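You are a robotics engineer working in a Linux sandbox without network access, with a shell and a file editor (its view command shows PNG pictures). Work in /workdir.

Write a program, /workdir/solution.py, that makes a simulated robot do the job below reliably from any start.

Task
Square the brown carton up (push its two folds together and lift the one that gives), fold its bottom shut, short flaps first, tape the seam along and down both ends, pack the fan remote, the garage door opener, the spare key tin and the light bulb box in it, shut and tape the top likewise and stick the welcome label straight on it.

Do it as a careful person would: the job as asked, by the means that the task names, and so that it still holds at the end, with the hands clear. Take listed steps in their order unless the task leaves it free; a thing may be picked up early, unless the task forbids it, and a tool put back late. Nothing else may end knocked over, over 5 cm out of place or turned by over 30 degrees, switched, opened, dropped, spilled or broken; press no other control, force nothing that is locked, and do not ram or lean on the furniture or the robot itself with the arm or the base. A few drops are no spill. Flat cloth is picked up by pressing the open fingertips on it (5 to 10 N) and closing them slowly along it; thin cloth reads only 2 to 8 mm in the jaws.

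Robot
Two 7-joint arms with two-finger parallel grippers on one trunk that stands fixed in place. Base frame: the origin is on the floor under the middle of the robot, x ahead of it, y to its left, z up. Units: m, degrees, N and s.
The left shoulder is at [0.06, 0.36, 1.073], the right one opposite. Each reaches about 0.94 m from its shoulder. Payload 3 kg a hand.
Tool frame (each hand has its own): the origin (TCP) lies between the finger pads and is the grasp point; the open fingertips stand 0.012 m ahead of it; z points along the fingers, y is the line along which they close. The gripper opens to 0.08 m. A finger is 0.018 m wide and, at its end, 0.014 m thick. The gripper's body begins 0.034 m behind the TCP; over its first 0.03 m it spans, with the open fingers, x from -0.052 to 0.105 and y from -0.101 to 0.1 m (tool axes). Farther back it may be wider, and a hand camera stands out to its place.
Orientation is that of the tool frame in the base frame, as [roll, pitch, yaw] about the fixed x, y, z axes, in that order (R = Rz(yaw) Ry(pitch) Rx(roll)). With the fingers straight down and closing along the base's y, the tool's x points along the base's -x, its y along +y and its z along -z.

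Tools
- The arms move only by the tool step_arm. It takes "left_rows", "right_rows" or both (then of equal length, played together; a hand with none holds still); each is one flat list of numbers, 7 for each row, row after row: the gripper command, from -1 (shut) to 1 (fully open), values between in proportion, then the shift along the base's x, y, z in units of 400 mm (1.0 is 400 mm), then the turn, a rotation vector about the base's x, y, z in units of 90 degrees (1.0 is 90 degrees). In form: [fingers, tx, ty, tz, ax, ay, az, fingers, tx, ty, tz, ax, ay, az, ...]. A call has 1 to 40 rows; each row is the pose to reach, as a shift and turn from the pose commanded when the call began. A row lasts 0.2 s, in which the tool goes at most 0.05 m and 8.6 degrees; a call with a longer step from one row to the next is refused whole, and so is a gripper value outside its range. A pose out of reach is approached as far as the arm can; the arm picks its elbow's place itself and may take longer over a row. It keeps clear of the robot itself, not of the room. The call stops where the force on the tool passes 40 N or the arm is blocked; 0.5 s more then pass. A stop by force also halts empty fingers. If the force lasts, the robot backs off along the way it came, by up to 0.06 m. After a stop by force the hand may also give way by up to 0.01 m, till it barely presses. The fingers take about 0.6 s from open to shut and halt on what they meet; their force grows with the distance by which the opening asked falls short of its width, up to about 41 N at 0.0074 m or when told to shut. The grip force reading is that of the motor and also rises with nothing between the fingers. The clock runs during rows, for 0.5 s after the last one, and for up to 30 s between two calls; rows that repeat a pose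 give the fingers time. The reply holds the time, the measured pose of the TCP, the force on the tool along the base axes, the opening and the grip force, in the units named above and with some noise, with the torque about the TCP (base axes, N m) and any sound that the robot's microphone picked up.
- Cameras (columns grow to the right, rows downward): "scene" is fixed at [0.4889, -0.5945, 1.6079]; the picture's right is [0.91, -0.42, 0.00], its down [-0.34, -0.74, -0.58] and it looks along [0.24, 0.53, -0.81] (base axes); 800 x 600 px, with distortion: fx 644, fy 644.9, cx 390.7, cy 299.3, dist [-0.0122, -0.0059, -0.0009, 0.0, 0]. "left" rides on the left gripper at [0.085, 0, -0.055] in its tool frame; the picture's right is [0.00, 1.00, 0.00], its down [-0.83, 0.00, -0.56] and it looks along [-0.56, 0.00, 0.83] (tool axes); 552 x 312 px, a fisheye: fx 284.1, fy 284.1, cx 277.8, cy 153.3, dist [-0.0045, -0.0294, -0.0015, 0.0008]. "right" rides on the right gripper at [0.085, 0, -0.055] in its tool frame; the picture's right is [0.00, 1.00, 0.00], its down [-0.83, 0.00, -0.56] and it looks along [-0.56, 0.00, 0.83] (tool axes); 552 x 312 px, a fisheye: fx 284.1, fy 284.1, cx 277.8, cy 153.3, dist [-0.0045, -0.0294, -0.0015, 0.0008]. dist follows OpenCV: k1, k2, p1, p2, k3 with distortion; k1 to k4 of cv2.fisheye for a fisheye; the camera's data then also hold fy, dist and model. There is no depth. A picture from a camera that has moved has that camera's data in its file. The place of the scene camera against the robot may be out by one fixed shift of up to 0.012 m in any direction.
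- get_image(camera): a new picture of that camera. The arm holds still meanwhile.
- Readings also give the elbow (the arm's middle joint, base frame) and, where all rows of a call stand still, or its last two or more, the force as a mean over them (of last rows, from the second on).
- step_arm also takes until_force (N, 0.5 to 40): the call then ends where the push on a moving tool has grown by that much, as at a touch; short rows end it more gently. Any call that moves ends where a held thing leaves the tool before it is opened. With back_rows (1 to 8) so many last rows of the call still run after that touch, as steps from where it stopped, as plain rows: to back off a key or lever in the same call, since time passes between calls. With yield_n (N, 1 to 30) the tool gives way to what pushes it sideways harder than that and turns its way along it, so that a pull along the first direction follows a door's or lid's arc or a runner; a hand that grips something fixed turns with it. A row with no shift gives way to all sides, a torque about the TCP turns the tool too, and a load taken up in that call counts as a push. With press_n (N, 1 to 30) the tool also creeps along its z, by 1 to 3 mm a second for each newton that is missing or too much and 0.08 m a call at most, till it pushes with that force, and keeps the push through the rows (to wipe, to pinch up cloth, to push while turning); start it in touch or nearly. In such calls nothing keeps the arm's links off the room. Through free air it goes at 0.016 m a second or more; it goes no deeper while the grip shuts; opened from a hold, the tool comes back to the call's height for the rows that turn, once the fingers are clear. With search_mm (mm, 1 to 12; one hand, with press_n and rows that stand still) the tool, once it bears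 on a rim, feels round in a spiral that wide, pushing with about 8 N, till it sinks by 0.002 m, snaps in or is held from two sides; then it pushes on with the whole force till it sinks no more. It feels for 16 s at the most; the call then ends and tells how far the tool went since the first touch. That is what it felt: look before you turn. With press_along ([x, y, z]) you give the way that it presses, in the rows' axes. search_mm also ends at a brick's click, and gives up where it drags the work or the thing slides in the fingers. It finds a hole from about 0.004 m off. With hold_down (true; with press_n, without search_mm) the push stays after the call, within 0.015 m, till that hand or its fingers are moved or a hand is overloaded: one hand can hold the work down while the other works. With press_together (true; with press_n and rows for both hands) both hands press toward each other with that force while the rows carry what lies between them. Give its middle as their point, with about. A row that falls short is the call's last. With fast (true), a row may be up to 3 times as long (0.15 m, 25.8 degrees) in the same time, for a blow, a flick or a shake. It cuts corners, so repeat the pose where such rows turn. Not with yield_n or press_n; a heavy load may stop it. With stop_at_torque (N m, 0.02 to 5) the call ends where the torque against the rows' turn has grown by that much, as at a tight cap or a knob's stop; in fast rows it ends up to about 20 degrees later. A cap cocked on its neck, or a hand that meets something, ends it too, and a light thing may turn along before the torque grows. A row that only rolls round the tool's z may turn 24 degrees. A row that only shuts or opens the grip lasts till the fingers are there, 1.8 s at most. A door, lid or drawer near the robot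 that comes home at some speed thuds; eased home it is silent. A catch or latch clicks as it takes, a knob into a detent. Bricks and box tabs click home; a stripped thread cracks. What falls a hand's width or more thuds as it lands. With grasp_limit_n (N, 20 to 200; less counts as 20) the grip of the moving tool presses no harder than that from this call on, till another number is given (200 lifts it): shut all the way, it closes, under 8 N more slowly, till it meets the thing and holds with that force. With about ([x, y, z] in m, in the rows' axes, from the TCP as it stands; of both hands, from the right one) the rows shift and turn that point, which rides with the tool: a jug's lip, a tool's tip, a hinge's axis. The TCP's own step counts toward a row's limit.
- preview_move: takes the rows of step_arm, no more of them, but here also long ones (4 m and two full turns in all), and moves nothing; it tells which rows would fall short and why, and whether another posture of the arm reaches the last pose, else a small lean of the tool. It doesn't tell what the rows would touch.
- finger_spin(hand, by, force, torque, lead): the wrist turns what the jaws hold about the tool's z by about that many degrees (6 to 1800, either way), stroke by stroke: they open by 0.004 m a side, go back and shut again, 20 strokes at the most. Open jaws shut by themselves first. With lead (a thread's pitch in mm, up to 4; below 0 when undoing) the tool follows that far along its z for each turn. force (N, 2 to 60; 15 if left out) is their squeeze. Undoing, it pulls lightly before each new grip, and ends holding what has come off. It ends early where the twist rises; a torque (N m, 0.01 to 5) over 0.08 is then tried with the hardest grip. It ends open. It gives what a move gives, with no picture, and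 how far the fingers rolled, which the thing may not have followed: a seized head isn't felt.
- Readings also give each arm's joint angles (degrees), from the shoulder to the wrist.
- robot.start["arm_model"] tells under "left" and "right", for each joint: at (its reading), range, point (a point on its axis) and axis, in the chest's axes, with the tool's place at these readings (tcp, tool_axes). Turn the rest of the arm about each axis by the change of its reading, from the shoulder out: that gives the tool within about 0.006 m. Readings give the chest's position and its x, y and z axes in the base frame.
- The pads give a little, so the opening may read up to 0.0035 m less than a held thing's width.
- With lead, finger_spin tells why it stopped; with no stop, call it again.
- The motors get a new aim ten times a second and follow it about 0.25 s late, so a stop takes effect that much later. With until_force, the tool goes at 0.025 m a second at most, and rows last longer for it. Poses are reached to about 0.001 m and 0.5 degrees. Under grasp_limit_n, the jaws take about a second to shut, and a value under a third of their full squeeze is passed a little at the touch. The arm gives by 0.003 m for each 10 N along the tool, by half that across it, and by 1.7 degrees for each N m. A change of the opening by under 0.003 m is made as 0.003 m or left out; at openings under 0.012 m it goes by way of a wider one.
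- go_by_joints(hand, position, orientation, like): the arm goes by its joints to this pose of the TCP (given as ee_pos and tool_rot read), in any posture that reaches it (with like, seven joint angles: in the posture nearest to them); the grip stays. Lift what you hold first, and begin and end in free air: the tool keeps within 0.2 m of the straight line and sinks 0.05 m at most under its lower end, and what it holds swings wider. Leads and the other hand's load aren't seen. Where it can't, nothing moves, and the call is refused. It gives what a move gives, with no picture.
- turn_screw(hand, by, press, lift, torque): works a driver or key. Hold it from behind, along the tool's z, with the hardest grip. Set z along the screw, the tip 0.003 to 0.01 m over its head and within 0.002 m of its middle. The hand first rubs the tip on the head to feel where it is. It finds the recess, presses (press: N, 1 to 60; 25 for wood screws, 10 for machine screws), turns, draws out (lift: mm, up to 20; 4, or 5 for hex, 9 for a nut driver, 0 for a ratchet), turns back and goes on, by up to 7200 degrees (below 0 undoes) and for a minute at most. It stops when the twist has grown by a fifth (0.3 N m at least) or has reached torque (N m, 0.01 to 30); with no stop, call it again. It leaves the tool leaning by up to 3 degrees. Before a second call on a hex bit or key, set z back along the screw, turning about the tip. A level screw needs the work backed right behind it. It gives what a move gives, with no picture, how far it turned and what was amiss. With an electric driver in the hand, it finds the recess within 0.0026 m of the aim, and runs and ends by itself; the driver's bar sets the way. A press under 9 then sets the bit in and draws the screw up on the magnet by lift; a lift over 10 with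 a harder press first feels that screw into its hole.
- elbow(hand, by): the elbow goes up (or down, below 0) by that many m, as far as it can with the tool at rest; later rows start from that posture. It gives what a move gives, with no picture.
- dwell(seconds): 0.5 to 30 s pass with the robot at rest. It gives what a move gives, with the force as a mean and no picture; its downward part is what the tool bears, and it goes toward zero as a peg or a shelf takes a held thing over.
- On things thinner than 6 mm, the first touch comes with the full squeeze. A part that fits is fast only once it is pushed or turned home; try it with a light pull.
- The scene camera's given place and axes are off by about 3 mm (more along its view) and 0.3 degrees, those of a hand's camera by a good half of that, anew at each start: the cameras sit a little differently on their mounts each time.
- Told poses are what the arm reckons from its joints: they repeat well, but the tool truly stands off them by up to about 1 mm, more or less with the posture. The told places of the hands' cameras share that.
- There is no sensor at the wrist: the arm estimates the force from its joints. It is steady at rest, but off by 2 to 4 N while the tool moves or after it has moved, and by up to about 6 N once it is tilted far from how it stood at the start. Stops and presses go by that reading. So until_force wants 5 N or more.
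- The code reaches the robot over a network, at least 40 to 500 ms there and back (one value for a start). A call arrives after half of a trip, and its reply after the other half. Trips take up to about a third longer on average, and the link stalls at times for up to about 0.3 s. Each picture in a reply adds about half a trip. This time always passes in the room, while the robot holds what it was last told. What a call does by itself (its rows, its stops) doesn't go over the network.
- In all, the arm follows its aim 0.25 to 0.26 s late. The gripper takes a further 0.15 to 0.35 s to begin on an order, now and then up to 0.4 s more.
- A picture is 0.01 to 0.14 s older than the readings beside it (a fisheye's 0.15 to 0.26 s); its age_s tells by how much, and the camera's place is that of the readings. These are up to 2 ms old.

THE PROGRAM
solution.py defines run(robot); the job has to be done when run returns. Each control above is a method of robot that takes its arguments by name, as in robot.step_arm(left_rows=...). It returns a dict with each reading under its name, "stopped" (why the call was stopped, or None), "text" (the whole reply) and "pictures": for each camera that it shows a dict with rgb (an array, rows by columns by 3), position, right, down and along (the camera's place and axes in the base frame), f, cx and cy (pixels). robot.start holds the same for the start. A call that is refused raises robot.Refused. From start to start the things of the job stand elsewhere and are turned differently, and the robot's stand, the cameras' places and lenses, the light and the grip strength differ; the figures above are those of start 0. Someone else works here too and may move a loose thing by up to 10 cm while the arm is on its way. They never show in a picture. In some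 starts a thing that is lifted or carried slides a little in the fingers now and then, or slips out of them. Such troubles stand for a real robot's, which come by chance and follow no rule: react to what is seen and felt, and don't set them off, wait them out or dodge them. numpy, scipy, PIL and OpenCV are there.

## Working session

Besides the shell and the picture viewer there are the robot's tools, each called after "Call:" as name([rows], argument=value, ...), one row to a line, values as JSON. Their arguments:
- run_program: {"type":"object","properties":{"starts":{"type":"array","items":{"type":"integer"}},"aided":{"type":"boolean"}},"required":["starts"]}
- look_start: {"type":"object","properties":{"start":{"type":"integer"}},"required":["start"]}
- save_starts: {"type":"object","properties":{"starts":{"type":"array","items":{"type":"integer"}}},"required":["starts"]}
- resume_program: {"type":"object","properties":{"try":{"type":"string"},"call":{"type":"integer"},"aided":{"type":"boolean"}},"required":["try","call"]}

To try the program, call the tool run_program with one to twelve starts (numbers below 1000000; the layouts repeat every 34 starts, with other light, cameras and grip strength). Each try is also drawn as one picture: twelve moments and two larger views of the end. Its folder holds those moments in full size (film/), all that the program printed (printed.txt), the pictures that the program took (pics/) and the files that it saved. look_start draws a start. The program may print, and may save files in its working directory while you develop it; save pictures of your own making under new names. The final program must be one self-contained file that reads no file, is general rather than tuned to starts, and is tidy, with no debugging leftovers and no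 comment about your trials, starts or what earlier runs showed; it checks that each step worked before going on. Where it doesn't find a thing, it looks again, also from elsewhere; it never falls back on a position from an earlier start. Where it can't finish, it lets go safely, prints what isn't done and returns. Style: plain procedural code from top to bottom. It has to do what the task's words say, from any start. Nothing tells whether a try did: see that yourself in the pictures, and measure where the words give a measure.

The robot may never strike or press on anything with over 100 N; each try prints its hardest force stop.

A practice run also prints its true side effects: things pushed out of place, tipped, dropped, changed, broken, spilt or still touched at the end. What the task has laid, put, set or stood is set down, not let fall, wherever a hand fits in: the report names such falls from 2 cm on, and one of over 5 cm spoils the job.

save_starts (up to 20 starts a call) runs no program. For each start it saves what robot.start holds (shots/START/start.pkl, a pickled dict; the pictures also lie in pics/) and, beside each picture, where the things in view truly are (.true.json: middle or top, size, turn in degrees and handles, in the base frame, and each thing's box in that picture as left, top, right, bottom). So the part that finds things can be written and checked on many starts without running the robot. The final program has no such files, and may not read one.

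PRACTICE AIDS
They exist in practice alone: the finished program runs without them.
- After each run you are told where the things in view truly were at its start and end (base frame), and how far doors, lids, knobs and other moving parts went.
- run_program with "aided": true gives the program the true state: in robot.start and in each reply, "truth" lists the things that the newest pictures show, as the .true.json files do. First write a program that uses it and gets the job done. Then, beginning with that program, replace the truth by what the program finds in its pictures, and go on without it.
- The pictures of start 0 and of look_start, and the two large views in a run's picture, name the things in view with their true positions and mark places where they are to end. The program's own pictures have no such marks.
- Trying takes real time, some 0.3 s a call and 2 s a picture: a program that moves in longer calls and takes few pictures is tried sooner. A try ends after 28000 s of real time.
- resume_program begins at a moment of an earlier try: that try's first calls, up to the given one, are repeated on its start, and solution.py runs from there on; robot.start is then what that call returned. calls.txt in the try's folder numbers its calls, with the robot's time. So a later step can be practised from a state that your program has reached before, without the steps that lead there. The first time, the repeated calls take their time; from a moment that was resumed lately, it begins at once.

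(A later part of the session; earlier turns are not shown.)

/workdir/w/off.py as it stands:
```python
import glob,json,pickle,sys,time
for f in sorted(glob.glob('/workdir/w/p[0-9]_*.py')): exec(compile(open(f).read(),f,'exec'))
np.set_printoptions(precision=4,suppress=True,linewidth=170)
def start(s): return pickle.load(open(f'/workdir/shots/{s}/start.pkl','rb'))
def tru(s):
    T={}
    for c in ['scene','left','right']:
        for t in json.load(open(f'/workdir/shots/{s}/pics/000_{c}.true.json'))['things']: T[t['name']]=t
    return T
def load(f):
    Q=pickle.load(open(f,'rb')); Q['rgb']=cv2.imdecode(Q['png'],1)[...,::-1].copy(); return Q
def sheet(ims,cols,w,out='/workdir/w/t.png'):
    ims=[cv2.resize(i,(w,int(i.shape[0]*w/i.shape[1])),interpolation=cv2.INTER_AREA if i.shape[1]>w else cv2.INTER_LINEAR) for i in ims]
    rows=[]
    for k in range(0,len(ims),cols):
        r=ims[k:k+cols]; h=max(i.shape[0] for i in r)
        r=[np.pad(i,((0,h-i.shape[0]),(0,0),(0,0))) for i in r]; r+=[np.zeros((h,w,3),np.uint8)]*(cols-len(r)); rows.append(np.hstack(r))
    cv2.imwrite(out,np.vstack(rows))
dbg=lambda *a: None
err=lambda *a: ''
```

Call:
run_program(starts=[252,253,254,255,256,257,258,259,260,261])

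```text
start 252: the program ran to its end; ended at 1288 s after 500 calls; force stops 0; side effects: none; picture: runs/131_start252/film.png
truly, at the start (base frame, m): brown carton middle [0.715, -0.16, 0.742], turned -90.0 degrees; fan remote middle [0.638, 0.032, 0.75], turned 11.0 degrees; brown carton inside top [0.67, -0.16, 0.823], turned -90.0 degrees; garage door opener middle [0.702, 0.145, 0.75], turned -73.0 degrees; spare key tin middle [0.759, 0.021, 0.752], turned -134.0 degrees; light bulb box middle [0.826, 0.192, 0.759], turned -33.0 degrees; welcome label middle [0.855, 0.08, 0.815], turned -90.0 degrees; brown carton back bottom flap middle [0.624, -0.32, 0.751], turned to 0.0 degrees (shut 90.0, open 0.0); brown carton front bottom flap middle [0.624, -0.16, 0.742], turned to 0.0 degrees (shut 90.0, open 0.0); brown carton left bottom flap middle [0.628, -0.13, 0.748], turned to 0.0 degrees (shut 90.0, open 0.0); globe bulb middle [0.63, 0.438, 0.772], turned -90.0 degrees; brown carton back wall middle [0.715, -0.32, 0.751], turned to 178.0 degrees (shut 90.0, open 0.0); brown carton left wall middle [0.715, -0.13, 0.748], turned to 2.0 degrees (shut 90.0, open 0.0); finial nut middle [0.63, 0.482, 0.774], turned -90.0 degrees; brown carton back top flap middle [0.806, -0.32, 0.751], turned to 0.0 degrees (shut 90.0, open 0.0); center post middle [0.63, 0.525, 0.791], turned -90.0 degrees
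truly, at the end (base frame, m): brown carton middle [0.601, -0.157, 0.792], turned 9.0 degrees; welcome label middle [0.608, -0.2, 0.845], turned -81.0 degrees; red tape gun middle [0.741, -0.521, 0.769], turned 10.0 degrees; brown carton back top flap middle [0.617, -0.279, 0.843], turned to 90.2 degrees (shut 90.0, open 0.0); brown carton back wall middle [0.624, -0.32, 0.792], turned to 88.8 degrees (shut 90.0, open 0.0); brown carton right top flap middle [0.683, -0.226, 0.839], turned to 90.3 degrees (shut 90.0, open 0.0); brown carton left top flap middle [0.543, -0.251, 0.839], turned to 90.7 degrees (shut 90.0, open 0.0); brown carton right wall middle [0.723, -0.221, 0.792], turned to 91.2 degrees (shut 90.0, open 0.0); brown carton front top flap middle [0.608, -0.198, 0.843], turned to 90.3 degrees (shut 90.0, open 0.0); brown carton left wall middle [0.502, -0.256, 0.792], turned to 91.2 degrees (shut 90.0, open 0.0); brown carton front bottom flap middle [0.608, -0.198, 0.742], turned to 90.0 degrees (shut 90.0, open 0.0)
truly, parts that move: brown carton back bottom flap turns from 90 (shut) to 0 (open) degrees: 0 at the start, 0 to 90.4 on the way, 90 at the end; brown carton front bottom flap turns from 90 (shut) to 0 (open) degrees: 0 at the start, 0 to 90.4 on the way, 90 at the end; brown carton left bottom flap turns from 90 (shut) to 0 (open) degrees: 0 at the start, 0 to 150.9 on the way, 89.8 at the end; brown carton back wall turns from 90 (shut) to 0 (open) degrees: 178 at the start, 45 to 178 on the way, 88.8 at the end; brown carton left wall turns from 90 (shut) to 0 (open) degrees: 2 at the start, 2 to 135 on the way, 91.2 at the end; brown carton back top flap turns from 90 (shut) to 0 (open) degrees: 0 at the start, -17.2 to 90.4 on the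 way, 90.2 at the end; brown carton left top flap turns from 90 (shut) to 0 (open) degrees: 0 at the start, 0 to 151.2 on the way, 90.7 at the end; brown carton front top flap turns from 90 (shut) to 0 (open) degrees: 0 at the start, -17.6 to 90.3 on the way, 90.3 at the end
The carton is packed, taped and labelled.

start 253: the program ran to its end; ended at 1227 s after 536 calls; force stops 0; side effects: none; picture: runs/131_start253/film.png
truly, at the start (base frame, m): brown carton middle [0.67, -0.111, 0.742], turned -98.0 degrees; fan remote middle [0.641, 0.09, 0.75], turned 8.0 degrees; brown carton inside top [0.626, -0.105, 0.823], turned -98.0 degrees; garage door opener middle [0.587, 0.218, 0.75], turned -13.0 degrees; spare key tin middle [0.885, -0.036, 0.752], turned -104.0 degrees; light bulb box middle [0.759, 0.187, 0.759], turned 2.0 degrees; welcome label middle [0.897, 0.139, 0.815], turned -95.0 degrees; brown carton back wall middle [0.647, -0.27, 0.751], turned to 178.0 degrees (shut 90.0, open 0.0); brown carton back top flap middle [0.738, -0.283, 0.751], turned to 0.0 degrees (shut 90.0, open 0.0); brown carton right wall middle [0.643, -0.3, 0.745], turned to 2.0 degrees (shut 90.0, open 0.0); brown carton back bottom flap middle [0.557, -0.257, 0.751], turned to 0.0 degrees (shut 90.0, open 0.0); brown carton left wall middle [0.674, -0.082, 0.748], turned to 2.0 degrees (shut 90.0, open 0.0); brown carton front top flap middle [0.761, -0.124, 0.742], turned to 0.0 degrees (shut 90.0, open 0.0); brown carton right top flap middle [0.73, -0.312, 0.745], turned to -0.0 degrees (shut 90.0, open 0.0); brown carton left top flap middle [0.761, -0.094, 0.748], turned to 0.0 degrees (shut 90.0, open 0.0); brown carton right bottom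 flap middle [0.557, -0.287, 0.745], turned to -0.0 degrees (shut 90.0, open 0.0)
truly, at the end (base frame, m): brown carton middle [0.603, -0.154, 0.792], turned 9.0 degrees; welcome label middle [0.609, -0.194, 0.845], turned -81.0 degrees; red tape gun middle [0.738, -0.508, 0.769], turned -7.0 degrees; brown carton back top flap middle [0.618, -0.276, 0.843], turned to 90.3 degrees (shut 90.0, open 0.0); brown carton back wall middle [0.624, -0.316, 0.792], turned to 88.5 degrees (shut 90.0, open 0.0); brown carton right top flap middle [0.684, -0.223, 0.839], turned to 90.3 degrees (shut 90.0, open 0.0); brown carton left top flap middle [0.544, -0.247, 0.839], turned to 90.4 degrees (shut 90.0, open 0.0); brown carton front top flap middle [0.61, -0.194, 0.843], turned to 90.2 degrees (shut 90.0, open 0.0); brown carton right wall middle [0.724, -0.218, 0.792], turned to 91.5 degrees (shut 90.0, open 0.0); brown carton left wall middle [0.503, -0.253, 0.792], turned to 91.5 degrees (shut 90.0, open 0.0)
truly, parts that move: brown carton back wall turns from 90 (shut) to 0 (open) degrees: 178 at the start, 45 to 178 on the way, 88.5 at the end; brown carton back top flap turns from 90 (shut) to 0 (open) degrees: 0 at the start, -18 to 90.4 on the way, 90.3 at the end; brown carton right wall turns from 90 (shut) to 0 (open) degrees: 2 at the start, 2 to 135 on the way, 91.5 at the end; brown carton back bottom flap turns from 90 (shut) to 0 (open) degrees: 0 at the start, 0 to 90.3 on the way, 90 at the end; brown carton left wall turns from 90 (shut) to 0 (open) degrees: 2 at the start, 2 to 135 on the way, 91.5 at the end; brown carton front top flap turns from 90 (shut) to 0 (open) degrees: 0 at the start, -17.4 to 90.3 on the way, 90.2 at the end; brown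 carton right top flap turns from 90 (shut) to 0 (open) degrees: -0 at the start, -0.3 to 151 on the way, 90.3 at the end; brown carton left top flap turns from 90 (shut) to 0 (open) degrees: 0 at the start, 0 to 151.2 on the way, 90.4 at the end
Letting go, as the garage door opener has slipped out of the fingers.
Letting go, as the light bulb box has slipped out of the fingers.
The carton is packed, taped and labelled.

start 254: the program ran to its end; ended at 1241 s after 535 calls; force stops 1, the hardest at 40 N; side effects: none; picture: runs/131_start254/film.png
truly, at the start (base frame, m): brown carton middle [0.689, -0.161, 0.742], turned -104.0 degrees; fan remote middle [0.681, 0.038, 0.75], turned 175.0 degrees; brown carton inside top [0.646, -0.15, 0.823], turned -104.0 degrees; garage door opener middle [0.845, 0.229, 0.75], turned -14.0 degrees; spare key tin middle [0.646, 0.195, 0.752], turned 35.0 degrees; light bulb box middle [0.759, 0.154, 0.759], turned 100.0 degrees; welcome label middle [0.841, 0.086, 0.815], turned -96.0 degrees; brown carton back bottom flap middle [0.562, -0.294, 0.751], turned to 0.0 degrees (shut 90.0, open 0.0); brown carton right bottom flap middle [0.559, -0.324, 0.745], turned to -0.0 degrees (shut 90.0, open 0.0); brown carton back wall middle [0.651, -0.316, 0.751], turned to 178.0 degrees (shut 90.0, open 0.0); brown carton right wall middle [0.643, -0.345, 0.745], turned to 2.0 degrees (shut 90.0, open 0.0); brown carton front bottom flap middle [0.6, -0.139, 0.742], turned to 0.0 degrees (shut 90.0, open 0.0); brown carton left bottom flap middle [0.611, -0.111, 0.748], turned to 0.0 degrees (shut 90.0, open 0.0); brown carton back top flap middle [0.739, -0.338, 0.751], turned to 0.0 degrees (shut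 90.0, open 0.0); brown carton right top flap middle [0.728, -0.366, 0.745], turned to -0.0 degrees (shut 90.0, open 0.0); brown carton left wall middle [0.696, -0.132, 0.748], turned to 2.0 degrees (shut 90.0, open 0.0)
truly, at the end (base frame, m): brown carton middle [0.602, -0.158, 0.792], turned 8.0 degrees; welcome label middle [0.608, -0.199, 0.845], turned -81.0 degrees; brown carton back top flap middle [0.619, -0.28, 0.843], turned to 90.5 degrees (shut 90.0, open 0.0); red tape gun middle [0.816, -0.476, 0.769], turned 31.0 degrees; brown carton back wall middle [0.625, -0.32, 0.792], turned to 89.6 degrees (shut 90.0, open 0.0); brown carton right top flap middle [0.684, -0.228, 0.837], turned to 93.4 degrees (shut 90.0, open 0.0); brown carton left top flap middle [0.543, -0.25, 0.837], turned to 93.0 degrees (shut 90.0, open 0.0); brown carton right wall middle [0.724, -0.223, 0.792], turned to 90.4 degrees (shut 90.0, open 0.0); brown carton front top flap middle [0.608, -0.198, 0.843], turned to 90.5 degrees (shut 90.0, open 0.0); brown carton left wall middle [0.503, -0.255, 0.792], turned to 90.4 degrees (shut 90.0, open 0.0); globe bulb middle [0.63, 0.488, 0.772], turned -90.0 degrees
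truly, parts that move: brown carton back bottom flap turns from 90 (shut) to 0 (open) degrees: 0 at the start, 0 to 90.7 on the way, 90.1 at the end; brown carton right bottom flap turns from 90 (shut) to 0 (open) degrees: -0 at the start, -0 to 149.4 on the way, 89.8 at the end; brown carton back wall turns from 90 (shut) to 0 (open) degrees: 178 at the start, 45 to 178 on the way, 89.6 at the end; brown carton right wall turns from 90 (shut) to 0 (open) degrees: 2 at the start, 2 to 135 on the way, 90.4 at the end; brown carton front bottom flap turns from 90 (shut) to 0 (open) degrees: 0 at the start, -0.1 to 90.8 on the way, 90 at the end; brown carton left bottom flap turns from 90 (shut) to 0 (open) degrees: 0 at the start, 0 to 151.3 on the way, 89.8 at the end; brown carton back top flap turns from 90 (shut) to 0 (open) degrees: 0 at the start, -17.5 to 90.8 on the way, 90.5 at the end; brown carton right top flap turns from 90 (shut) to 0 (open) degrees: -0 at the start, -0 to 151.1 on the way, 93.4 at the end
Letting go, as the tape gun has slipped out of the fingers.
Letting go, as a move of the left hand ended early (stopped in row 2 (left hand): the force on the tool passed its limit at 40 N (the readings are from after the stop); the commanded pose is now the measured one).
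The carton is packed, taped and labelled.

start 255: the program ran to its end; ended at 1409 s after 547 calls; force stops 0; side effects: none; picture: runs/131_start255/film.png
truly, at the start (base frame, m): brown carton middle [0.745, -0.287, 0.742], turned -78.0 degrees; fan remote middle [0.607, -0.073, 0.75], turned 156.0 degrees; brown carton inside top [0.701, -0.297, 0.823], turned -78.0 degrees; garage door opener middle [0.633, 0.022, 0.75], turned -81.0 degrees; spare key tin middle [0.723, -0.08, 0.752], turned -10.0 degrees; light bulb box middle [0.738, 0.046, 0.759], turned -87.0 degrees; welcome label middle [0.885, -0.076, 0.815], turned -79.0 degrees; brown carton left bottom flap middle [0.653, -0.276, 0.748], turned to 0.0 degrees (shut 90.0, open 0.0); brown carton front bottom flap middle [0.655, -0.307, 0.742], turned to 0.0 degrees (shut 90.0, open 0.0); brown carton back bottom flap middle [0.689, -0.463, 0.751], turned to 0.0 degrees (shut 90.0, open 0.0); brown carton left wall middle [0.738, -0.258, 0.748], turned to 2.0 degrees (shut 90.0, open 0.0); brown carton back wall middle [0.778, -0.444, 0.751], turned to 178.0 degrees (shut 90.0, open 0.0); globe bulb middle [0.63, 0.338, 0.772], turned -90.0 degrees; brown carton left top flap middle [0.824, -0.24, 0.748], turned to 0.0 degrees (shut 90.0, open 0.0); brown carton front top flap middle [0.834, -0.268, 0.742], turned to 0.0 degrees (shut 90.0, open 0.0); brown carton back top flap middle [0.868, -0.425, 0.751], turned to 0.0 degrees (shut 90.0, open 0.0)
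truly, at the end (base frame, m): brown carton middle [0.6, -0.157, 0.792], turned 8.0 degrees; welcome label middle [0.606, -0.201, 0.845], turned -82.0 degrees; red tape gun middle [0.783, -0.639, 0.769], turned 23.0 degrees; brown carton back wall middle [0.621, -0.32, 0.792], turned to 89.2 degrees (shut 90.0, open 0.0); brown carton back top flap middle [0.616, -0.279, 0.843], turned to 90.2 degrees (shut 90.0, open 0.0); brown carton right top flap middle [0.681, -0.228, 0.839], turned to 90.5 degrees (shut 90.0, open 0.0); brown carton left top flap middle [0.541, -0.249, 0.839], turned to 90.5 degrees (shut 90.0, open 0.0); brown carton back bottom flap middle [0.616, -0.279, 0.742], turned to 90.0 degrees (shut 90.0, open 0.0); brown carton right wall middle [0.722, -0.222, 0.792], turned to 90.8 degrees (shut 90.0, open 0.0); brown carton front top flap middle [0.606, -0.197, 0.843], turned to 90.3 degrees (shut 90.0, open 0.0)
truly, parts that move: brown carton left bottom flap turns from 90 (shut) to 0 (open) degrees: 0 at the start, 0 to 150.1 on the way, 89.8 at the end; brown carton front bottom flap turns from 90 (shut) to 0 (open) degrees: 0 at the start, 0 to 90.4 on the way, 90 at the end; brown carton back bottom flap turns from 90 (shut) to 0 (open) degrees: 0 at the start, 0 to 90.4 on the way, 90 at the end; brown carton left wall turns from 90 (shut) to 0 (open) degrees: 2 at the start, 2 to 135 on the way, 90.8 at the end; brown carton back wall turns from 90 (shut) to 0 (open) degrees: 178 at the start, 45 to 178 on the way, 89.2 at the end; brown carton left top flap turns from 90 (shut) to 0 (open) degrees: 0 at the start, 0 to 150.8 on the way, 90.5 at the end; brown carton front top flap turns from 90 (shut) to 0 (open) degrees: 0 at the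 start, -18.3 to 90.3 on the way, 90.3 at the end; brown carton back top flap turns from 90 (shut) to 0 (open) degrees: 0 at the start, -17.8 to 90.4 on the way, 90.2 at the end
The carton is packed, taped and labelled.

start 256: the program ran to its end; ended at 1128 s after 486 calls; force stops 0; side effects: none; picture: runs/131_start256/film.png
truly, at the start (base frame, m): brown carton middle [0.658, -0.171, 0.742], turned -70.0 degrees; fan remote middle [0.487, 0.03, 0.75], turned -158.0 degrees; brown carton inside top [0.616, -0.186, 0.823], turned -70.0 degrees; garage door opener middle [0.526, 0.18, 0.75], turned 58.0 degrees; spare key tin middle [0.636, 0.054, 0.752], turned 12.0 degrees; light bulb box middle [0.622, 0.166, 0.759], turned 81.0 degrees; welcome label middle [0.774, 0.055, 0.815], turned -108.0 degrees; brown carton front bottom flap middle [0.572, -0.202, 0.742], turned to 0.0 degrees (shut 90.0, open 0.0); brown carton left bottom flap middle [0.566, -0.173, 0.748], turned to 0.0 degrees (shut 90.0, open 0.0); brown carton back bottom flap middle [0.627, -0.353, 0.751], turned to 0.0 degrees (shut 90.0, open 0.0); brown carton left wall middle [0.648, -0.143, 0.748], turned to 2.0 degrees (shut 90.0, open 0.0); brown carton back wall middle [0.713, -0.321, 0.751], turned to 178.0 degrees (shut 90.0, open 0.0); brown carton right bottom flap middle [0.641, -0.38, 0.745], turned to -0.0 degrees (shut 90.0, open 0.0); label feeder middle [0.799, 0.047, 0.777], turned -108.0 degrees; brown carton left top flap middle [0.73, -0.113, 0.748], turned to 0.0 degrees (shut 90.0, open 0.0); brown carton front top flap middle [0.744, -0.14, 0.742], turned to 0.0 degrees (shut 90.0, open 0.0)
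truly, at the end (base frame, m): brown carton middle [0.599, -0.159, 0.792], turned 9.0 degrees; welcome label middle [0.608, -0.198, 0.846], turned -81.0 degrees; red tape gun middle [0.706, -0.553, 0.769], turned 3.0 degrees; brown carton back top flap middle [0.617, -0.281, 0.843], turned to 90.2 degrees (shut 90.0, open 0.0); brown carton back wall middle [0.623, -0.321, 0.792], turned to 89.8 degrees (shut 90.0, open 0.0); brown carton left top flap middle [0.541, -0.251, 0.839], turned to 90.4 degrees (shut 90.0, open 0.0); brown carton right top flap middle [0.681, -0.229, 0.839], turned to 90.5 degrees (shut 90.0, open 0.0); brown carton front top flap middle [0.605, -0.199, 0.843], turned to 90.3 degrees (shut 90.0, open 0.0); brown carton left wall middle [0.5, -0.257, 0.792], turned to 90.2 degrees (shut 90.0, open 0.0); brown carton right wall middle [0.721, -0.224, 0.792], turned to 90.2 degrees (shut 90.0, open 0.0); center post middle [0.53, 0.525, 0.791], turned -90.0 degrees; small parts holder middle [0.53, 0.525, 0.75], turned -90.0 degrees
truly, parts that move: brown carton front bottom flap turns from 90 (shut) to 0 (open) degrees: 0 at the start, -0.1 to 90.5 on the way, 90 at the end; brown carton left bottom flap turns from 90 (shut) to 0 (open) degrees: 0 at the start, 0 to 150.4 on the way, 89.8 at the end; brown carton back bottom flap turns from 90 (shut) to 0 (open) degrees: 0 at the start, 0 to 90.5 on the way, 90.1 at the end; brown carton left wall turns from 90 (shut) to 0 (open) degrees: 2 at the start, 2 to 135 on the way, 90.2 at the end; brown carton back wall turns from 90 (shut) to 0 (open) degrees: 178 at the start, 45 to 178 on the way, 89.8 at the end; brown carton right bottom flap turns from 90 (shut) to 0 (open) degrees: -0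 at the start, -0 to 152.5 on the way, 89.8 at the end; brown carton left top flap turns from 90 (shut) to 0 (open) degrees: 0 at the start, 0 to 151.1 on the way, 90.4 at the end; brown carton front top flap turns from 90 (shut) to 0 (open) degrees: 0 at the start, -18.3 to 90.4 on the way, 90.3 at the end
The carton is packed, taped and labelled.

start 257: the program ran to its end; ended at 1356 s after 509 calls; force stops 0; side effects: none; picture: runs/131_start257/film.png
truly, at the start (base frame, m): brown carton middle [0.634, -0.133, 0.742], turned -83.0 degrees; fan remote middle [0.723, 0.176, 0.75], turned -26.0 degrees; brown carton inside top [0.59, -0.139, 0.823], turned -83.0 degrees; garage door opener middle [0.478, 0.138, 0.75], turned 42.0 degrees; spare key tin middle [0.593, 0.082, 0.752], turned 43.0 degrees; light bulb box middle [0.679, 0.067, 0.759], turned -82.0 degrees; welcome label middle [0.821, 0.051, 0.815], turned -100.0 degrees; brown carton back bottom flap middle [0.564, -0.304, 0.751], turned to 0.0 degrees (shut 90.0, open 0.0); brown carton back wall middle [0.654, -0.292, 0.751], turned to 178.0 degrees (shut 90.0, open 0.0); brown carton right bottom flap middle [0.571, -0.333, 0.745], turned to -0.0 degrees (shut 90.0, open 0.0); brown carton right wall middle [0.658, -0.322, 0.745], turned to 2.0 degrees (shut 90.0, open 0.0); brown carton front bottom flap middle [0.543, -0.145, 0.742], turned to 0.0 degrees (shut 90.0, open 0.0); brown carton left bottom flap middle [0.543, -0.115, 0.748], turned to 0.0 degrees (shut 90.0, open 0.0); brown carton left wall middle [0.63, -0.103, 0.748], turned to 2.0 degrees (shut 90.0, open 0.0); brown carton back top flap middle [0.745, -0.28, 0.751], turned to 0.0 degrees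 (shut 90.0, open 0.0); brown carton front top flap middle [0.724, -0.122, 0.742], turned to 0.0 degrees (shut 90.0, open 0.0)
truly, at the end (base frame, m): brown carton middle [0.601, -0.16, 0.792], turned 9.0 degrees; welcome label middle [0.608, -0.201, 0.845], turned -82.0 degrees; red tape gun middle [0.694, -0.539, 0.769], turned -2.0 degrees; brown carton back top flap middle [0.617, -0.282, 0.843], turned to 90.2 degrees (shut 90.0, open 0.0); brown carton back wall middle [0.624, -0.322, 0.792], turned to 88.9 degrees (shut 90.0, open 0.0); brown carton left top flap middle [0.542, -0.253, 0.839], turned to 90.6 degrees (shut 90.0, open 0.0); brown carton right top flap middle [0.683, -0.229, 0.839], turned to 90.8 degrees (shut 90.0, open 0.0); brown carton front top flap middle [0.608, -0.2, 0.843], turned to 90.2 degrees (shut 90.0, open 0.0); brown carton left wall middle [0.502, -0.259, 0.792], turned to 91.1 degrees (shut 90.0, open 0.0); brown carton right wall middle [0.723, -0.224, 0.792], turned to 91.1 degrees (shut 90.0, open 0.0); carton leaflet middle [0.992, -0.344, 0.873], turned -94.0 degrees
truly, parts that move: brown carton back bottom flap turns from 90 (shut) to 0 (open) degrees: 0 at the start, 0 to 90.3 on the way, 90 at the end; brown carton back wall turns from 90 (shut) to 0 (open) degrees: 178 at the start, 45 to 178 on the way, 88.9 at the end; brown carton right bottom flap turns from 90 (shut) to 0 (open) degrees: -0 at the start, -0 to 150.8 on the way, 89.8 at the end; brown carton right wall turns from 90 (shut) to 0 (open) degrees: 2 at the start, 2 to 135 on the way, 91.1 at the end; brown carton front bottom flap turns from 90 (shut) to 0 (open) degrees: 0 at the start, -0.2 to 90.4 on the way, 90 at the end; brown carton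 left bottom flap turns from 90 (shut) to 0 (open) degrees: 0 at the start, 0 to 151.1 on the way, 89.8 at the end; brown carton left wall turns from 90 (shut) to 0 (open) degrees: 2 at the start, 2 to 135 on the way, 91.1 at the end; brown carton back top flap turns from 90 (shut) to 0 (open) degrees: 0 at the start, -17.9 to 90.4 on the way, 90.2 at the end
Letting go, as the spare key tin has slipped out of the fingers.
The carton is packed, taped and labelled.

start 258: the program ran to its end; ended at 1226 s after 505 calls; force stops 1, the hardest at 40 N; side effects: none; picture: runs/131_start258/film.png
truly, at the start (base frame, m): brown carton middle [0.665, -0.16, 0.742], turned -90.0 degrees; fan remote middle [0.589, 0.101, 0.75], turned -175.0 degrees; brown carton inside top [0.62, -0.16, 0.823], turned -90.0 degrees; garage door opener middle [0.732, 0.18, 0.75], turned 177.0 degrees; spare key tin middle [0.7, 0.02, 0.752], turned 2.0 degrees; light bulb box middle [0.638, 0.186, 0.759], turned 96.0 degrees; welcome label middle [0.805, 0.08, 0.815], turned -90.0 degrees; brown carton back bottom flap middle [0.574, -0.32, 0.751], turned to 0.0 degrees (shut 90.0, open 0.0); brown carton back wall middle [0.665, -0.32, 0.751], turned to 178.0 degrees (shut 90.0, open 0.0); brown carton front bottom flap middle [0.574, -0.16, 0.742], turned to 0.0 degrees (shut 90.0, open 0.0); brown carton left bottom flap middle [0.578, -0.13, 0.748], turned to 0.0 degrees (shut 90.0, open 0.0); brown carton back top flap middle [0.756, -0.32, 0.751], turned to 0.0 degrees (shut 90.0, open 0.0); brown carton left wall middle [0.665, -0.13, 0.748], turned to 2.0 degrees (shut 90.0, open 0.0); globe bulb middle [0.58, 0.438, 0.772], turned -90.0 degrees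; red tape gun middle [0.689, -0.521, 0.769], turned 10.0 degrees; brown carton front top flap middle [0.756, -0.16, 0.742], turned to 0.0 degrees (shut 90.0, open 0.0)
truly, at the end (base frame, m): brown carton middle [0.602, -0.156, 0.792], turned 10.0 degrees; welcome label middle [0.61, -0.195, 0.845], turned -80.0 degrees; red tape gun middle [0.69, -0.522, 0.769], turned 11.0 degrees; brown carton back top flap middle [0.623, -0.277, 0.843], turned to 90.3 degrees (shut 90.0, open 0.0); brown carton back wall middle [0.63, -0.317, 0.792], turned to 89.5 degrees (shut 90.0, open 0.0); brown carton left top flap middle [0.546, -0.25, 0.839], turned to 90.3 degrees (shut 90.0, open 0.0); brown carton right top flap middle [0.686, -0.223, 0.839], turned to 90.4 degrees (shut 90.0, open 0.0); brown carton front top flap middle [0.61, -0.196, 0.843], turned to 90.2 degrees (shut 90.0, open 0.0); brown carton left wall middle [0.506, -0.257, 0.792], turned to 90.5 degrees (shut 90.0, open 0.0); brown carton right wall middle [0.726, -0.216, 0.792], turned to 90.5 degrees (shut 90.0, open 0.0)
truly, parts that move: brown carton back bottom flap turns from 90 (shut) to 0 (open) degrees: 0 at the start, 0 to 90.4 on the way, 90.1 at the end; brown carton back wall turns from 90 (shut) to 0 (open) degrees: 178 at the start, 45 to 178 on the way, 89.5 at the end; brown carton front bottom flap turns from 90 (shut) to 0 (open) degrees: 0 at the start, -0.3 to 90.4 on the way, 90 at the end; brown carton left bottom flap turns from 90 (shut) to 0 (open) degrees: 0 at the start, 0 to 150.2 on the way, 89.8 at the end; brown carton back top flap turns from 90 (shut) to 0 (open) degrees: 0 at the start, -17.4 to 90.3 on the way, 90.3 at the end; brown carton left wall turns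 from 90 (shut) to 0 (open) degrees: 2 at the start, 2 to 135 on the way, 90.5 at the end; brown carton front top flap turns from 90 (shut) to 0 (open) degrees: 0 at the start, -16.5 to 90.3 on the way, 90.2 at the end; brown carton left top flap turns from 90 (shut) to 0 (open) degrees: 0 at the start, 0 to 150.9 on the way, 90.3 at the end
The carton is packed, taped and labelled.

start 259: the program ran to its end; ended at 1186 s after 506 calls; force stops 0; side effects: none; picture: runs/131_start259/film.png
truly, at the start (base frame, m): brown carton middle [0.638, -0.174, 0.742], turned -84.0 degrees; fan remote middle [0.601, 0.124, 0.75], turned -82.0 degrees; brown carton inside top [0.594, -0.179, 0.823], turned -84.0 degrees; garage door opener middle [0.494, 0.105, 0.75], turned -173.0 degrees; spare key tin middle [0.606, 0.021, 0.752], turned -168.0 degrees; light bulb box middle [0.8, 0.178, 0.759], turned -153.0 degrees; welcome label middle [0.792, 0.057, 0.815], turned -92.0 degrees; brown carton back bottom flap middle [0.563, -0.342, 0.751], turned to 0.0 degrees (shut 90.0, open 0.0); brown carton front bottom flap middle [0.547, -0.183, 0.742], turned to 0.0 degrees (shut 90.0, open 0.0); brown carton left bottom flap middle [0.548, -0.153, 0.748], turned to 0.0 degrees (shut 90.0, open 0.0); brown carton right bottom flap middle [0.57, -0.372, 0.745], turned to -0.0 degrees (shut 90.0, open 0.0); brown carton back wall middle [0.654, -0.333, 0.751], turned to 178.0 degrees (shut 90.0, open 0.0); brown carton left wall middle [0.635, -0.144, 0.748], turned to 2.0 degrees (shut 90.0, open 0.0); brown carton right wall middle [0.657, -0.364, 0.745], turned to 2.0 degrees (shut 90.0, open 0.0); globe bulb middle [0.53, 0.438, 0.772],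 turned -90.0 degrees; brown carton back top flap middle [0.745, -0.325, 0.751], turned to 0.0 degrees (shut 90.0, open 0.0)
truly, at the end (base frame, m): brown carton middle [0.601, -0.159, 0.792], turned 9.0 degrees; welcome label middle [0.609, -0.201, 0.845], turned -82.0 degrees; red tape gun middle [0.655, -0.547, 0.769], turned 32.0 degrees; brown carton back top flap middle [0.619, -0.281, 0.843], turned to 90.2 degrees (shut 90.0, open 0.0); brown carton back wall middle [0.625, -0.321, 0.792], turned to 90.0 degrees (shut 90.0, open 0.0); brown carton left top flap middle [0.543, -0.251, 0.839], turned to 90.3 degrees (shut 90.0, open 0.0); brown carton right top flap middle [0.683, -0.229, 0.839], turned to 90.1 degrees (shut 90.0, open 0.0); brown carton left wall middle [0.502, -0.257, 0.792], turned to 90.0 degrees (shut 90.0, open 0.0); brown carton front top flap middle [0.607, -0.199, 0.843], turned to 90.3 degrees (shut 90.0, open 0.0); brown carton right wall middle [0.724, -0.223, 0.792], turned to 90.0 degrees (shut 90.0, open 0.0)
truly, parts that move: brown carton back bottom flap turns from 90 (shut) to 0 (open) degrees: 0 at the start, 0 to 90.4 on the way, 90 at the end; brown carton front bottom flap turns from 90 (shut) to 0 (open) degrees: 0 at the start, -0.1 to 90.4 on the way, 90 at the end; brown carton left bottom flap turns from 90 (shut) to 0 (open) degrees: 0 at the start, 0 to 151 on the way, 89.7 at the end; brown carton right bottom flap turns from 90 (shut) to 0 (open) degrees: -0 at the start, -0 to 150.9 on the way, 89.7 at the end; brown carton back wall turns from 90 (shut) to 0 (open) degrees: 178 at the start, 45 to 178 on the way, 90 at the end; brown carton left wall turns from 90 (shut) to 0 (open) degrees: 2 at the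 start, 2 to 135 on the way, 90 at the end; brown carton right wall turns from 90 (shut) to 0 (open) degrees: 2 at the start, 2 to 135 on the way, 90 at the end; brown carton back top flap turns from 90 (shut) to 0 (open) degrees: 0 at the start, -18.6 to 90.4 on the way, 90.2 at the end
Letting go, as the garage door opener has slipped out of the fingers.
The carton is packed, taped and labelled.

start 260: the program ran to its end; ended at 1158 s after 498 calls; force stops 0; side effects: none; picture: runs/131_start260/film.png
truly, at the start (base frame, m): brown carton middle [0.678, -0.125, 0.742], turned -76.0 degrees; fan remote middle [0.692, 0.158, 0.75], turned -145.0 degrees; brown carton inside top [0.635, -0.136, 0.823], turned -76.0 degrees; garage door opener middle [0.477, 0.165, 0.75], turned -156.0 degrees; spare key tin middle [0.574, 0.108, 0.752], turned -66.0 degrees; light bulb box middle [0.588, 0.218, 0.759], turned -101.0 degrees; welcome label middle [0.812, 0.109, 0.815], turned -72.0 degrees; brown carton back bottom flap middle [0.627, -0.302, 0.751], turned to 0.0 degrees (shut 90.0, open 0.0); brown carton right bottom flap middle [0.638, -0.33, 0.745], turned to -0.0 degrees (shut 90.0, open 0.0); brown carton back wall middle [0.716, -0.28, 0.751], turned to 178.0 degrees (shut 90.0, open 0.0); brown carton front bottom flap middle [0.589, -0.147, 0.742], turned to 0.0 degrees (shut 90.0, open 0.0); brown carton left bottom flap middle [0.586, -0.117, 0.748], turned to 0.0 degrees (shut 90.0, open 0.0); brown carton left wall middle [0.671, -0.096, 0.748], turned to 2.0 degrees (shut 90.0, open 0.0); brown carton back top flap middle [0.805, -0.258, 0.751], turned to 0.0 degrees (shut 90.0, open 0.0); red tape gun middle [0.713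, -0.467, 0.769], turned 14.0 degrees; label feeder middle [0.836, 0.117, 0.777], turned -72.0 degrees
truly, at the end (base frame, m): brown carton middle [0.598, -0.157, 0.792], turned 9.0 degrees; welcome label middle [0.602, -0.202, 0.845], turned -81.0 degrees; brown carton back top flap middle [0.614, -0.279, 0.843], turned to 90.3 degrees (shut 90.0, open 0.0); red tape gun middle [0.715, -0.467, 0.769], turned 15.0 degrees; brown carton back wall middle [0.62, -0.319, 0.792], turned to 89.5 degrees (shut 90.0, open 0.0); brown carton right top flap middle [0.679, -0.227, 0.839], turned to 90.2 degrees (shut 90.0, open 0.0); brown carton left top flap middle [0.539, -0.249, 0.839], turned to 90.2 degrees (shut 90.0, open 0.0); brown carton front top flap middle [0.604, -0.197, 0.843], turned to 90.3 degrees (shut 90.0, open 0.0); brown carton right wall middle [0.72, -0.221, 0.792], turned to 90.5 degrees (shut 90.0, open 0.0); brown carton left wall middle [0.498, -0.255, 0.792], turned to 90.5 degrees (shut 90.0, open 0.0); carton leaflet middle [0.993, -0.253, 0.873], turned -91.0 degrees
truly, parts that move: brown carton back bottom flap turns from 90 (shut) to 0 (open) degrees: 0 at the start, 0 to 90.4 on the way, 90 at the end; brown carton right bottom flap turns from 90 (shut) to 0 (open) degrees: -0 at the start, -0 to 150.3 on the way, 89.8 at the end; brown carton back wall turns from 90 (shut) to 0 (open) degrees: 178 at the start, 45.3 to 178 on the way, 89.5 at the end; brown carton front bottom flap turns from 90 (shut) to 0 (open) degrees: 0 at the start, -0.4 to 90.4 on the way, 90 at the end; brown carton left bottom flap turns from 90 (shut) to 0 (open) degrees: 0 at the start, 0 to 150.6 on the way, 89.8 at the end; brown carton left wall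 turns from 90 (shut) to 0 (open) degrees: 2 at the start, 2 to 134.7 on the way, 90.5 at the end; brown carton back top flap turns from 90 (shut) to 0 (open) degrees: 0 at the start, -16.6 to 90.4 on the way, 90.3 at the end; brown carton left top flap turns from 90 (shut) to 0 (open) degrees: 0 at the start, 0 to 150.6 on the way, 90.2 at the end
The carton is packed, taped and labelled.

start 261: the program ran to its end; ended at 1228 s after 512 calls; force stops 0; side effects: none; picture: runs/131_start261/film.png
truly, at the start (base frame, m): brown carton middle [0.665, -0.21, 0.742], turned -90.0 degrees; fan remote middle [0.58, -0.03, 0.75], turned -2.0 degrees; brown carton inside top [0.62, -0.21, 0.823], turned -90.0 degrees; garage door opener middle [0.53, 0.045, 0.75], turned -140.0 degrees; spare key tin middle [0.712, 0.092, 0.752], turned 175.0 degrees; light bulb box middle [0.855, -0.076, 0.759], turned -22.0 degrees; welcome label middle [0.805, 0.03, 0.815], turned -90.0 degrees; brown carton back bottom flap middle [0.574, -0.37, 0.751], turned to 0.0 degrees (shut 90.0, open 0.0); brown carton front bottom flap middle [0.574, -0.21, 0.742], turned to 0.0 degrees (shut 90.0, open 0.0); globe bulb middle [0.58, 0.388, 0.772], turned -90.0 degrees; brown carton left bottom flap middle [0.578, -0.18, 0.748], turned to 0.0 degrees (shut 90.0, open 0.0); brown carton right bottom flap middle [0.578, -0.4, 0.745], turned to -0.0 degrees (shut 90.0, open 0.0); finial nut middle [0.58, 0.432, 0.774], turned -90.0 degrees; brown carton back wall middle [0.665, -0.37, 0.751], turned to 178.0 degrees (shut 90.0, open 0.0); brown carton left wall middle [0.665, -0.18, 0.748], turned to 2.0 degrees (shut 90.0, open 0.0); brown carton right wall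 middle [0.665, -0.4, 0.745], turned to 2.0 degrees (shut 90.0, open 0.0)
truly, at the end (base frame, m): brown carton middle [0.601, -0.157, 0.792], turned 10.0 degrees; welcome label middle [0.607, -0.197, 0.845], turned -80.0 degrees; red tape gun middle [0.691, -0.572, 0.769], turned 10.0 degrees; brown carton back wall middle [0.628, -0.319, 0.792], turned to 89.5 degrees (shut 90.0, open 0.0); brown carton back top flap middle [0.621, -0.279, 0.843], turned to 90.3 degrees (shut 90.0, open 0.0); brown carton left top flap middle [0.544, -0.251, 0.839], turned to 90.7 degrees (shut 90.0, open 0.0); brown carton right top flap middle [0.684, -0.225, 0.839], turned to 90.5 degrees (shut 90.0, open 0.0); globe bulb middle [0.58, 0.388, 0.772], turned -90.0 degrees; brown carton left wall middle [0.504, -0.257, 0.792], turned to 90.5 degrees (shut 90.0, open 0.0); brown carton front top flap middle [0.608, -0.197, 0.843], turned to 90.3 degrees (shut 90.0, open 0.0); finial nut middle [0.58, 0.432, 0.774], turned -90.0 degrees; brown carton right wall middle [0.725, -0.219, 0.792], turned to 90.5 degrees (shut 90.0, open 0.0); center post middle [0.58, 0.475, 0.791], turned -90.0 degrees; small parts holder middle [0.58, 0.475, 0.75], turned -90.0 degrees; trim ring middle [0.58, 0.518, 0.764], turned -90.0 degrees
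truly, parts that move: brown carton back bottom flap turns from 90 (shut) to 0 (open) degrees: 0 at the start, 0 to 90.4 on the way, 90 at the end; brown carton front bottom flap turns from 90 (shut) to 0 (open) degrees: 0 at the start, -0.1 to 90.4 on the way, 90 at the end; brown carton left bottom flap turns from 90 (shut) to 0 (open) degrees: 0 at the start, 0 to 151.4 on the way, 89.8 at the end; brown carton right bottom flap turns from 90 (shut) to 0 (open) degrees: -0 at the start, -0 to 150.4 on the way, 89.8 at the end; brown carton back wall turns from 90 (shut) to 0 (open) degrees: 178 at the start, 45 to 178 on the way, 89.5 at the end; brown carton left wall turns from 90 (shut) to 0 (open) degrees: 2 at the start, 2 to 135 on the way, 90.5 at the end; brown carton right wall turns from 90 (shut) to 0 (open) degrees: 2 at the start, 2 to 135 on the way, 90.5 at the end; brown carton back top flap turns from 90 (shut) to 0 (open) degrees: 0 at the start, -17.9 to 90.5 on the way, 90.3 at the end
The carton is packed, taped and labelled.
```

```bash
cd /workdir/w; cmp /workdir/solution.py /workdir/w/final_131.txt && echo same; cat chk.py; python chk.py 131; ls -la t.png; wc -l /workdir/solution.py
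```

```text
same
exec(open('off.py').read())
def pics(d):
    out=[]
    for f in sorted(glob.glob(d+'/pics/*.json'),key=lambda f:int(f.split('/')[-1].split('_')[0])):
        j=json.load(open(f)); j['f_']=f[:-5]+'.png'; j['n']=int(f.split('/')[-1].split('_')[0]); j['cam']=f.split('_')[-1][:-5]; out.append(j)
    return out
def walls(P):
    W=[]
    for i,(a,b) in enumerate(zip(P,P[1:])):
        if a['cam']=='left' and b['cam']=='right' and a['n']>0 and a['position'][0]<.5 and -.2<a['position'][1]<0 and a['position'][2]<1.02 and b['position'][0]>.7 and b['position'][2]<1.03: W.append((P[i-2],P[i-1],a,b))
    return W
def crop(j,pt,w=130,h=100):
    v={k:(np.array(x) if isinstance(x,list) else x) for k,x in j.items()}
    im=cv2.imread(j['f_']); c=project(v,vec(*pt)).astype(int)
    im=np.pad(im,((h,h),(w,w),(0,0))); x,y=np.clip(c,0,(551,311))
    im=im[y:y+2*h,x:x+2*w].copy(); cv2.putText(im,j['f_'].split('/')[3][-3:]+' '+str(j['n']),(2,14),0,.5,(0,255,255),1); return im
if __name__=='__main__':
    ims=[]
    for d in sorted(glob.glob('/workdir/runs/'+sys.argv[1]+'*')):
        P=pics(d); W=walls(P); print(d,[(w[2]['n'],round(w[2]['position'][2],2)) for w in W])
        if len(sys.argv)>2:
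            for w in W:
                z=.922 if w[2]['position'][2]>.97 else .843
                ims+=[crop(w[0],(.612,-.24,z)),crop(w[1],(.612,-.24,z)),crop(w[2],(.5,-.258,z-.025)),crop(w[3],(.724,-.222,z-.025))]
            continue
        B=[w for w in W if w[2]['position'][2]>.97][-1]; T=[w for w in W if w[2]['position'][2]<.97][-1]
        I=[j for j in P if j['cam']=='right' and abs(j['position'][2]-1.12)<.004 and abs(j['position'][1]+.4)<.02 and j['along'][2]<-.95][-1]
        Lb=[j for j in P if j['cam']=='left'][-1]
        ims+=[crop(B[2],(.5,-.258,.9)),crop(B[3],(.724,-.222,.9)),crop(I,(.6,-.4,.78),91,70),crop(T[2],(.5,-.258,.82)),crop(T[3],(.724,-.222,.82)),crop(Lb,(.612,-.24,.843))]
    sheet(ims,4 if len(sys.argv)>2 else 6,250 if len(sys.argv)>2 else 215)
/workdir/runs/131_start252 [(216, 1.01), (509, 0.93)]
/workdir/runs/131_start253 [(217, 1.01), (547, 0.93)]
/workdir/runs/131_start254 [(227, 1.01), (543, 0.93)]
/workdir/runs/131_start255 [(224, 1.01), (281, 1.01), (557, 0.93)]
/workdir/runs/131_start256 [(215, 1.01), (494, 0.93)]
/workdir/runs/131_start257 [(215, 1.01), (519, 0.93)]
/workdir/runs/131_start258 [(229, 1.01), (512, 0.93)]
/workdir/runs/131_start259 [(214, 1.01), (514, 0.93)]
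/workdir/runs/131_start260 [(221, 1.01), (505, 0.93)]
/workdir/runs/131_start261 [(214, 1.01), (520, 0.93)]
-rw-r--r-- 1 agent agent 3000225 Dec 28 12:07 t.png
1780 /workdir/solution.py
```

View /workdir/w/t.png

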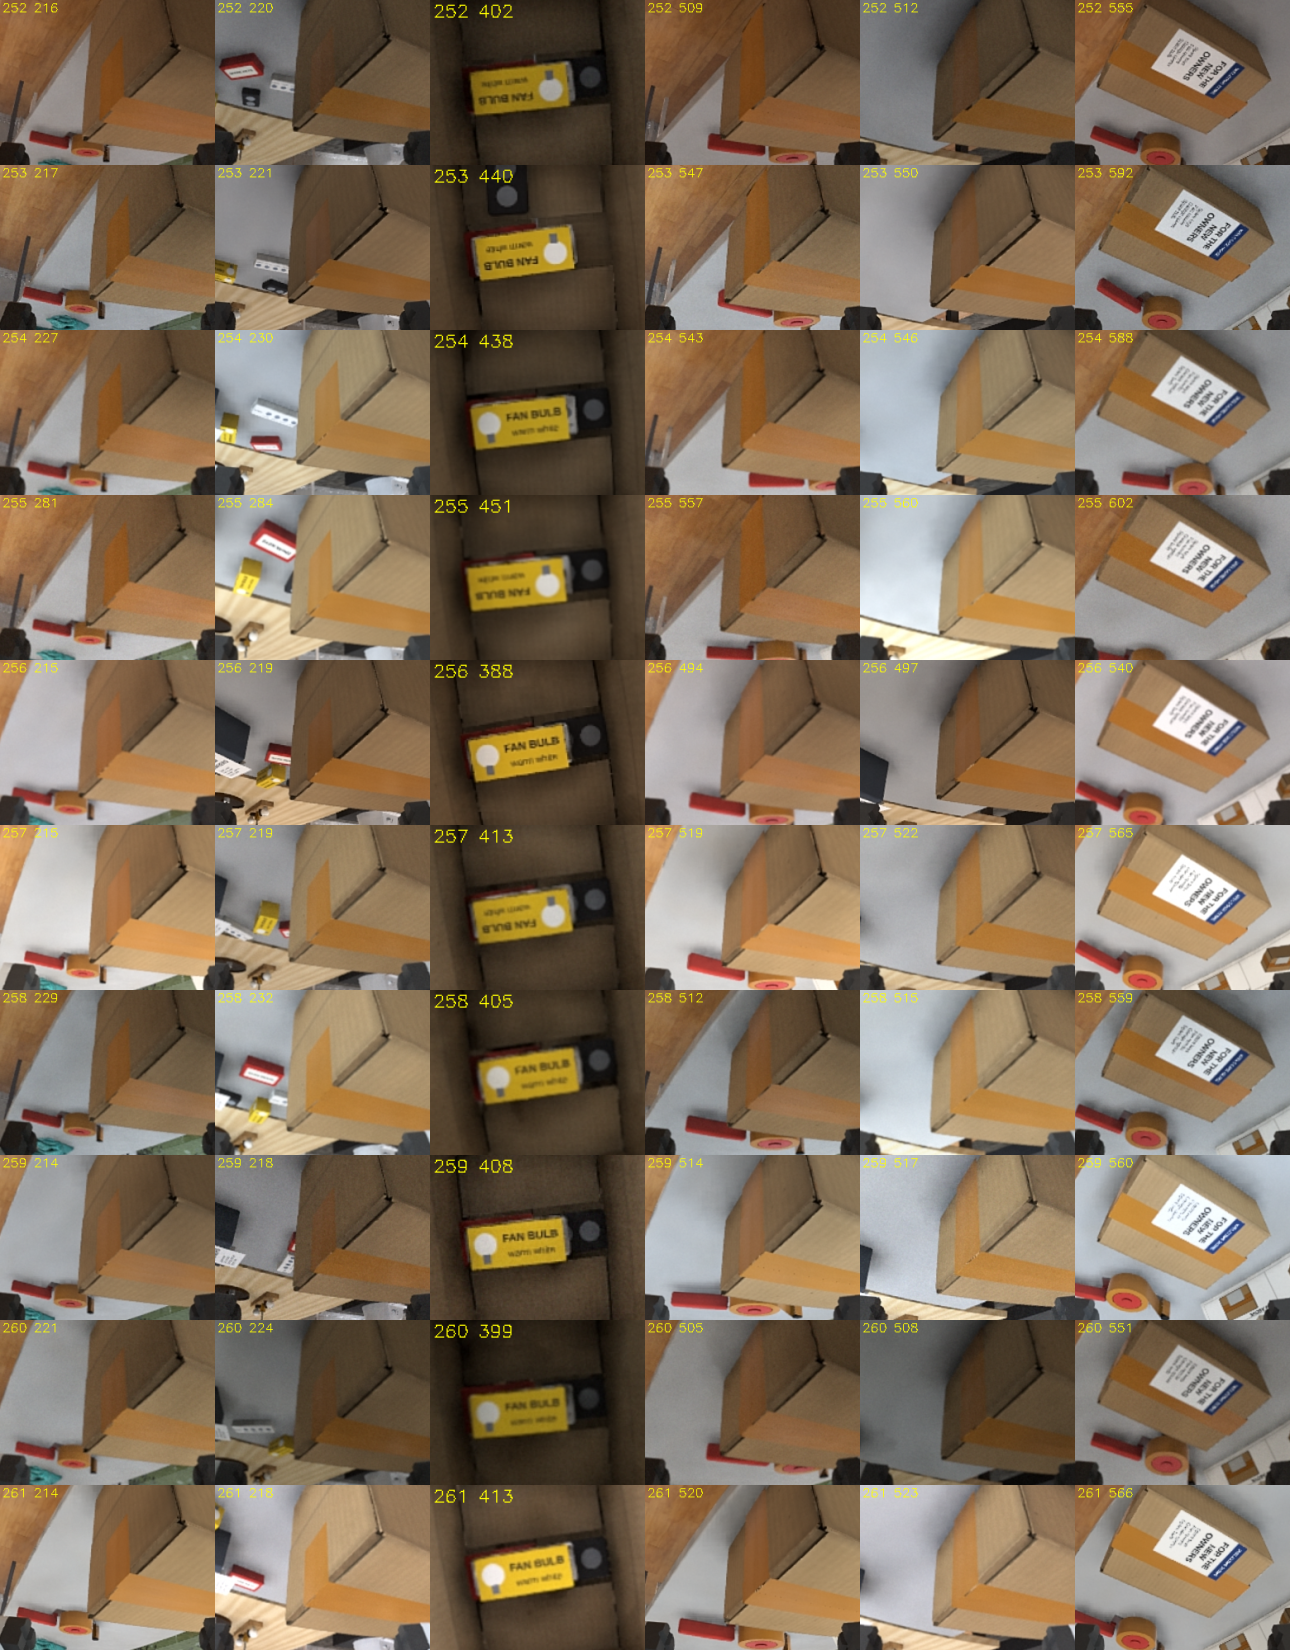

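```bash
cd /workdir/runs; for d in 131_*; do echo "== $d"; cat $d/printed.txt | head -30; done; ls 131_start254
```

```text
== 131_start252
The carton is packed, taped and labelled.
== 131_start253
Letting go, as the garage door opener has slipped out of the fingers.
Letting go, as the light bulb box has slipped out of the fingers.
The carton is packed, taped and labelled.
== 131_start254
Letting go, as the tape gun has slipped out of the fingers.
Letting go, as a move of the left hand ended early (stopped in row 2 (left hand): the force on the tool passed its limit at 40 N (the readings are from after the stop); the commanded pose is now the measured one).
The carton is packed, taped and labelled.
== 131_start255
The carton is packed, taped and labelled.
== 131_start256
The carton is packed, taped and labelled.
== 131_start257
Letting go, as the spare key tin has slipped out of the fingers.
The carton is packed, taped and labelled.
== 131_start258
The carton is packed, taped and labelled.
== 131_start259
Letting go, as the garage door opener has slipped out of the fingers.
The carton is packed, taped and labelled.
== 131_start260
The carton is packed, taped and labelled.
== 131_start261
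The carton is packed, taped and labelled.
calls.txt
film
film.png
pics
printed.txt
solution.py
```

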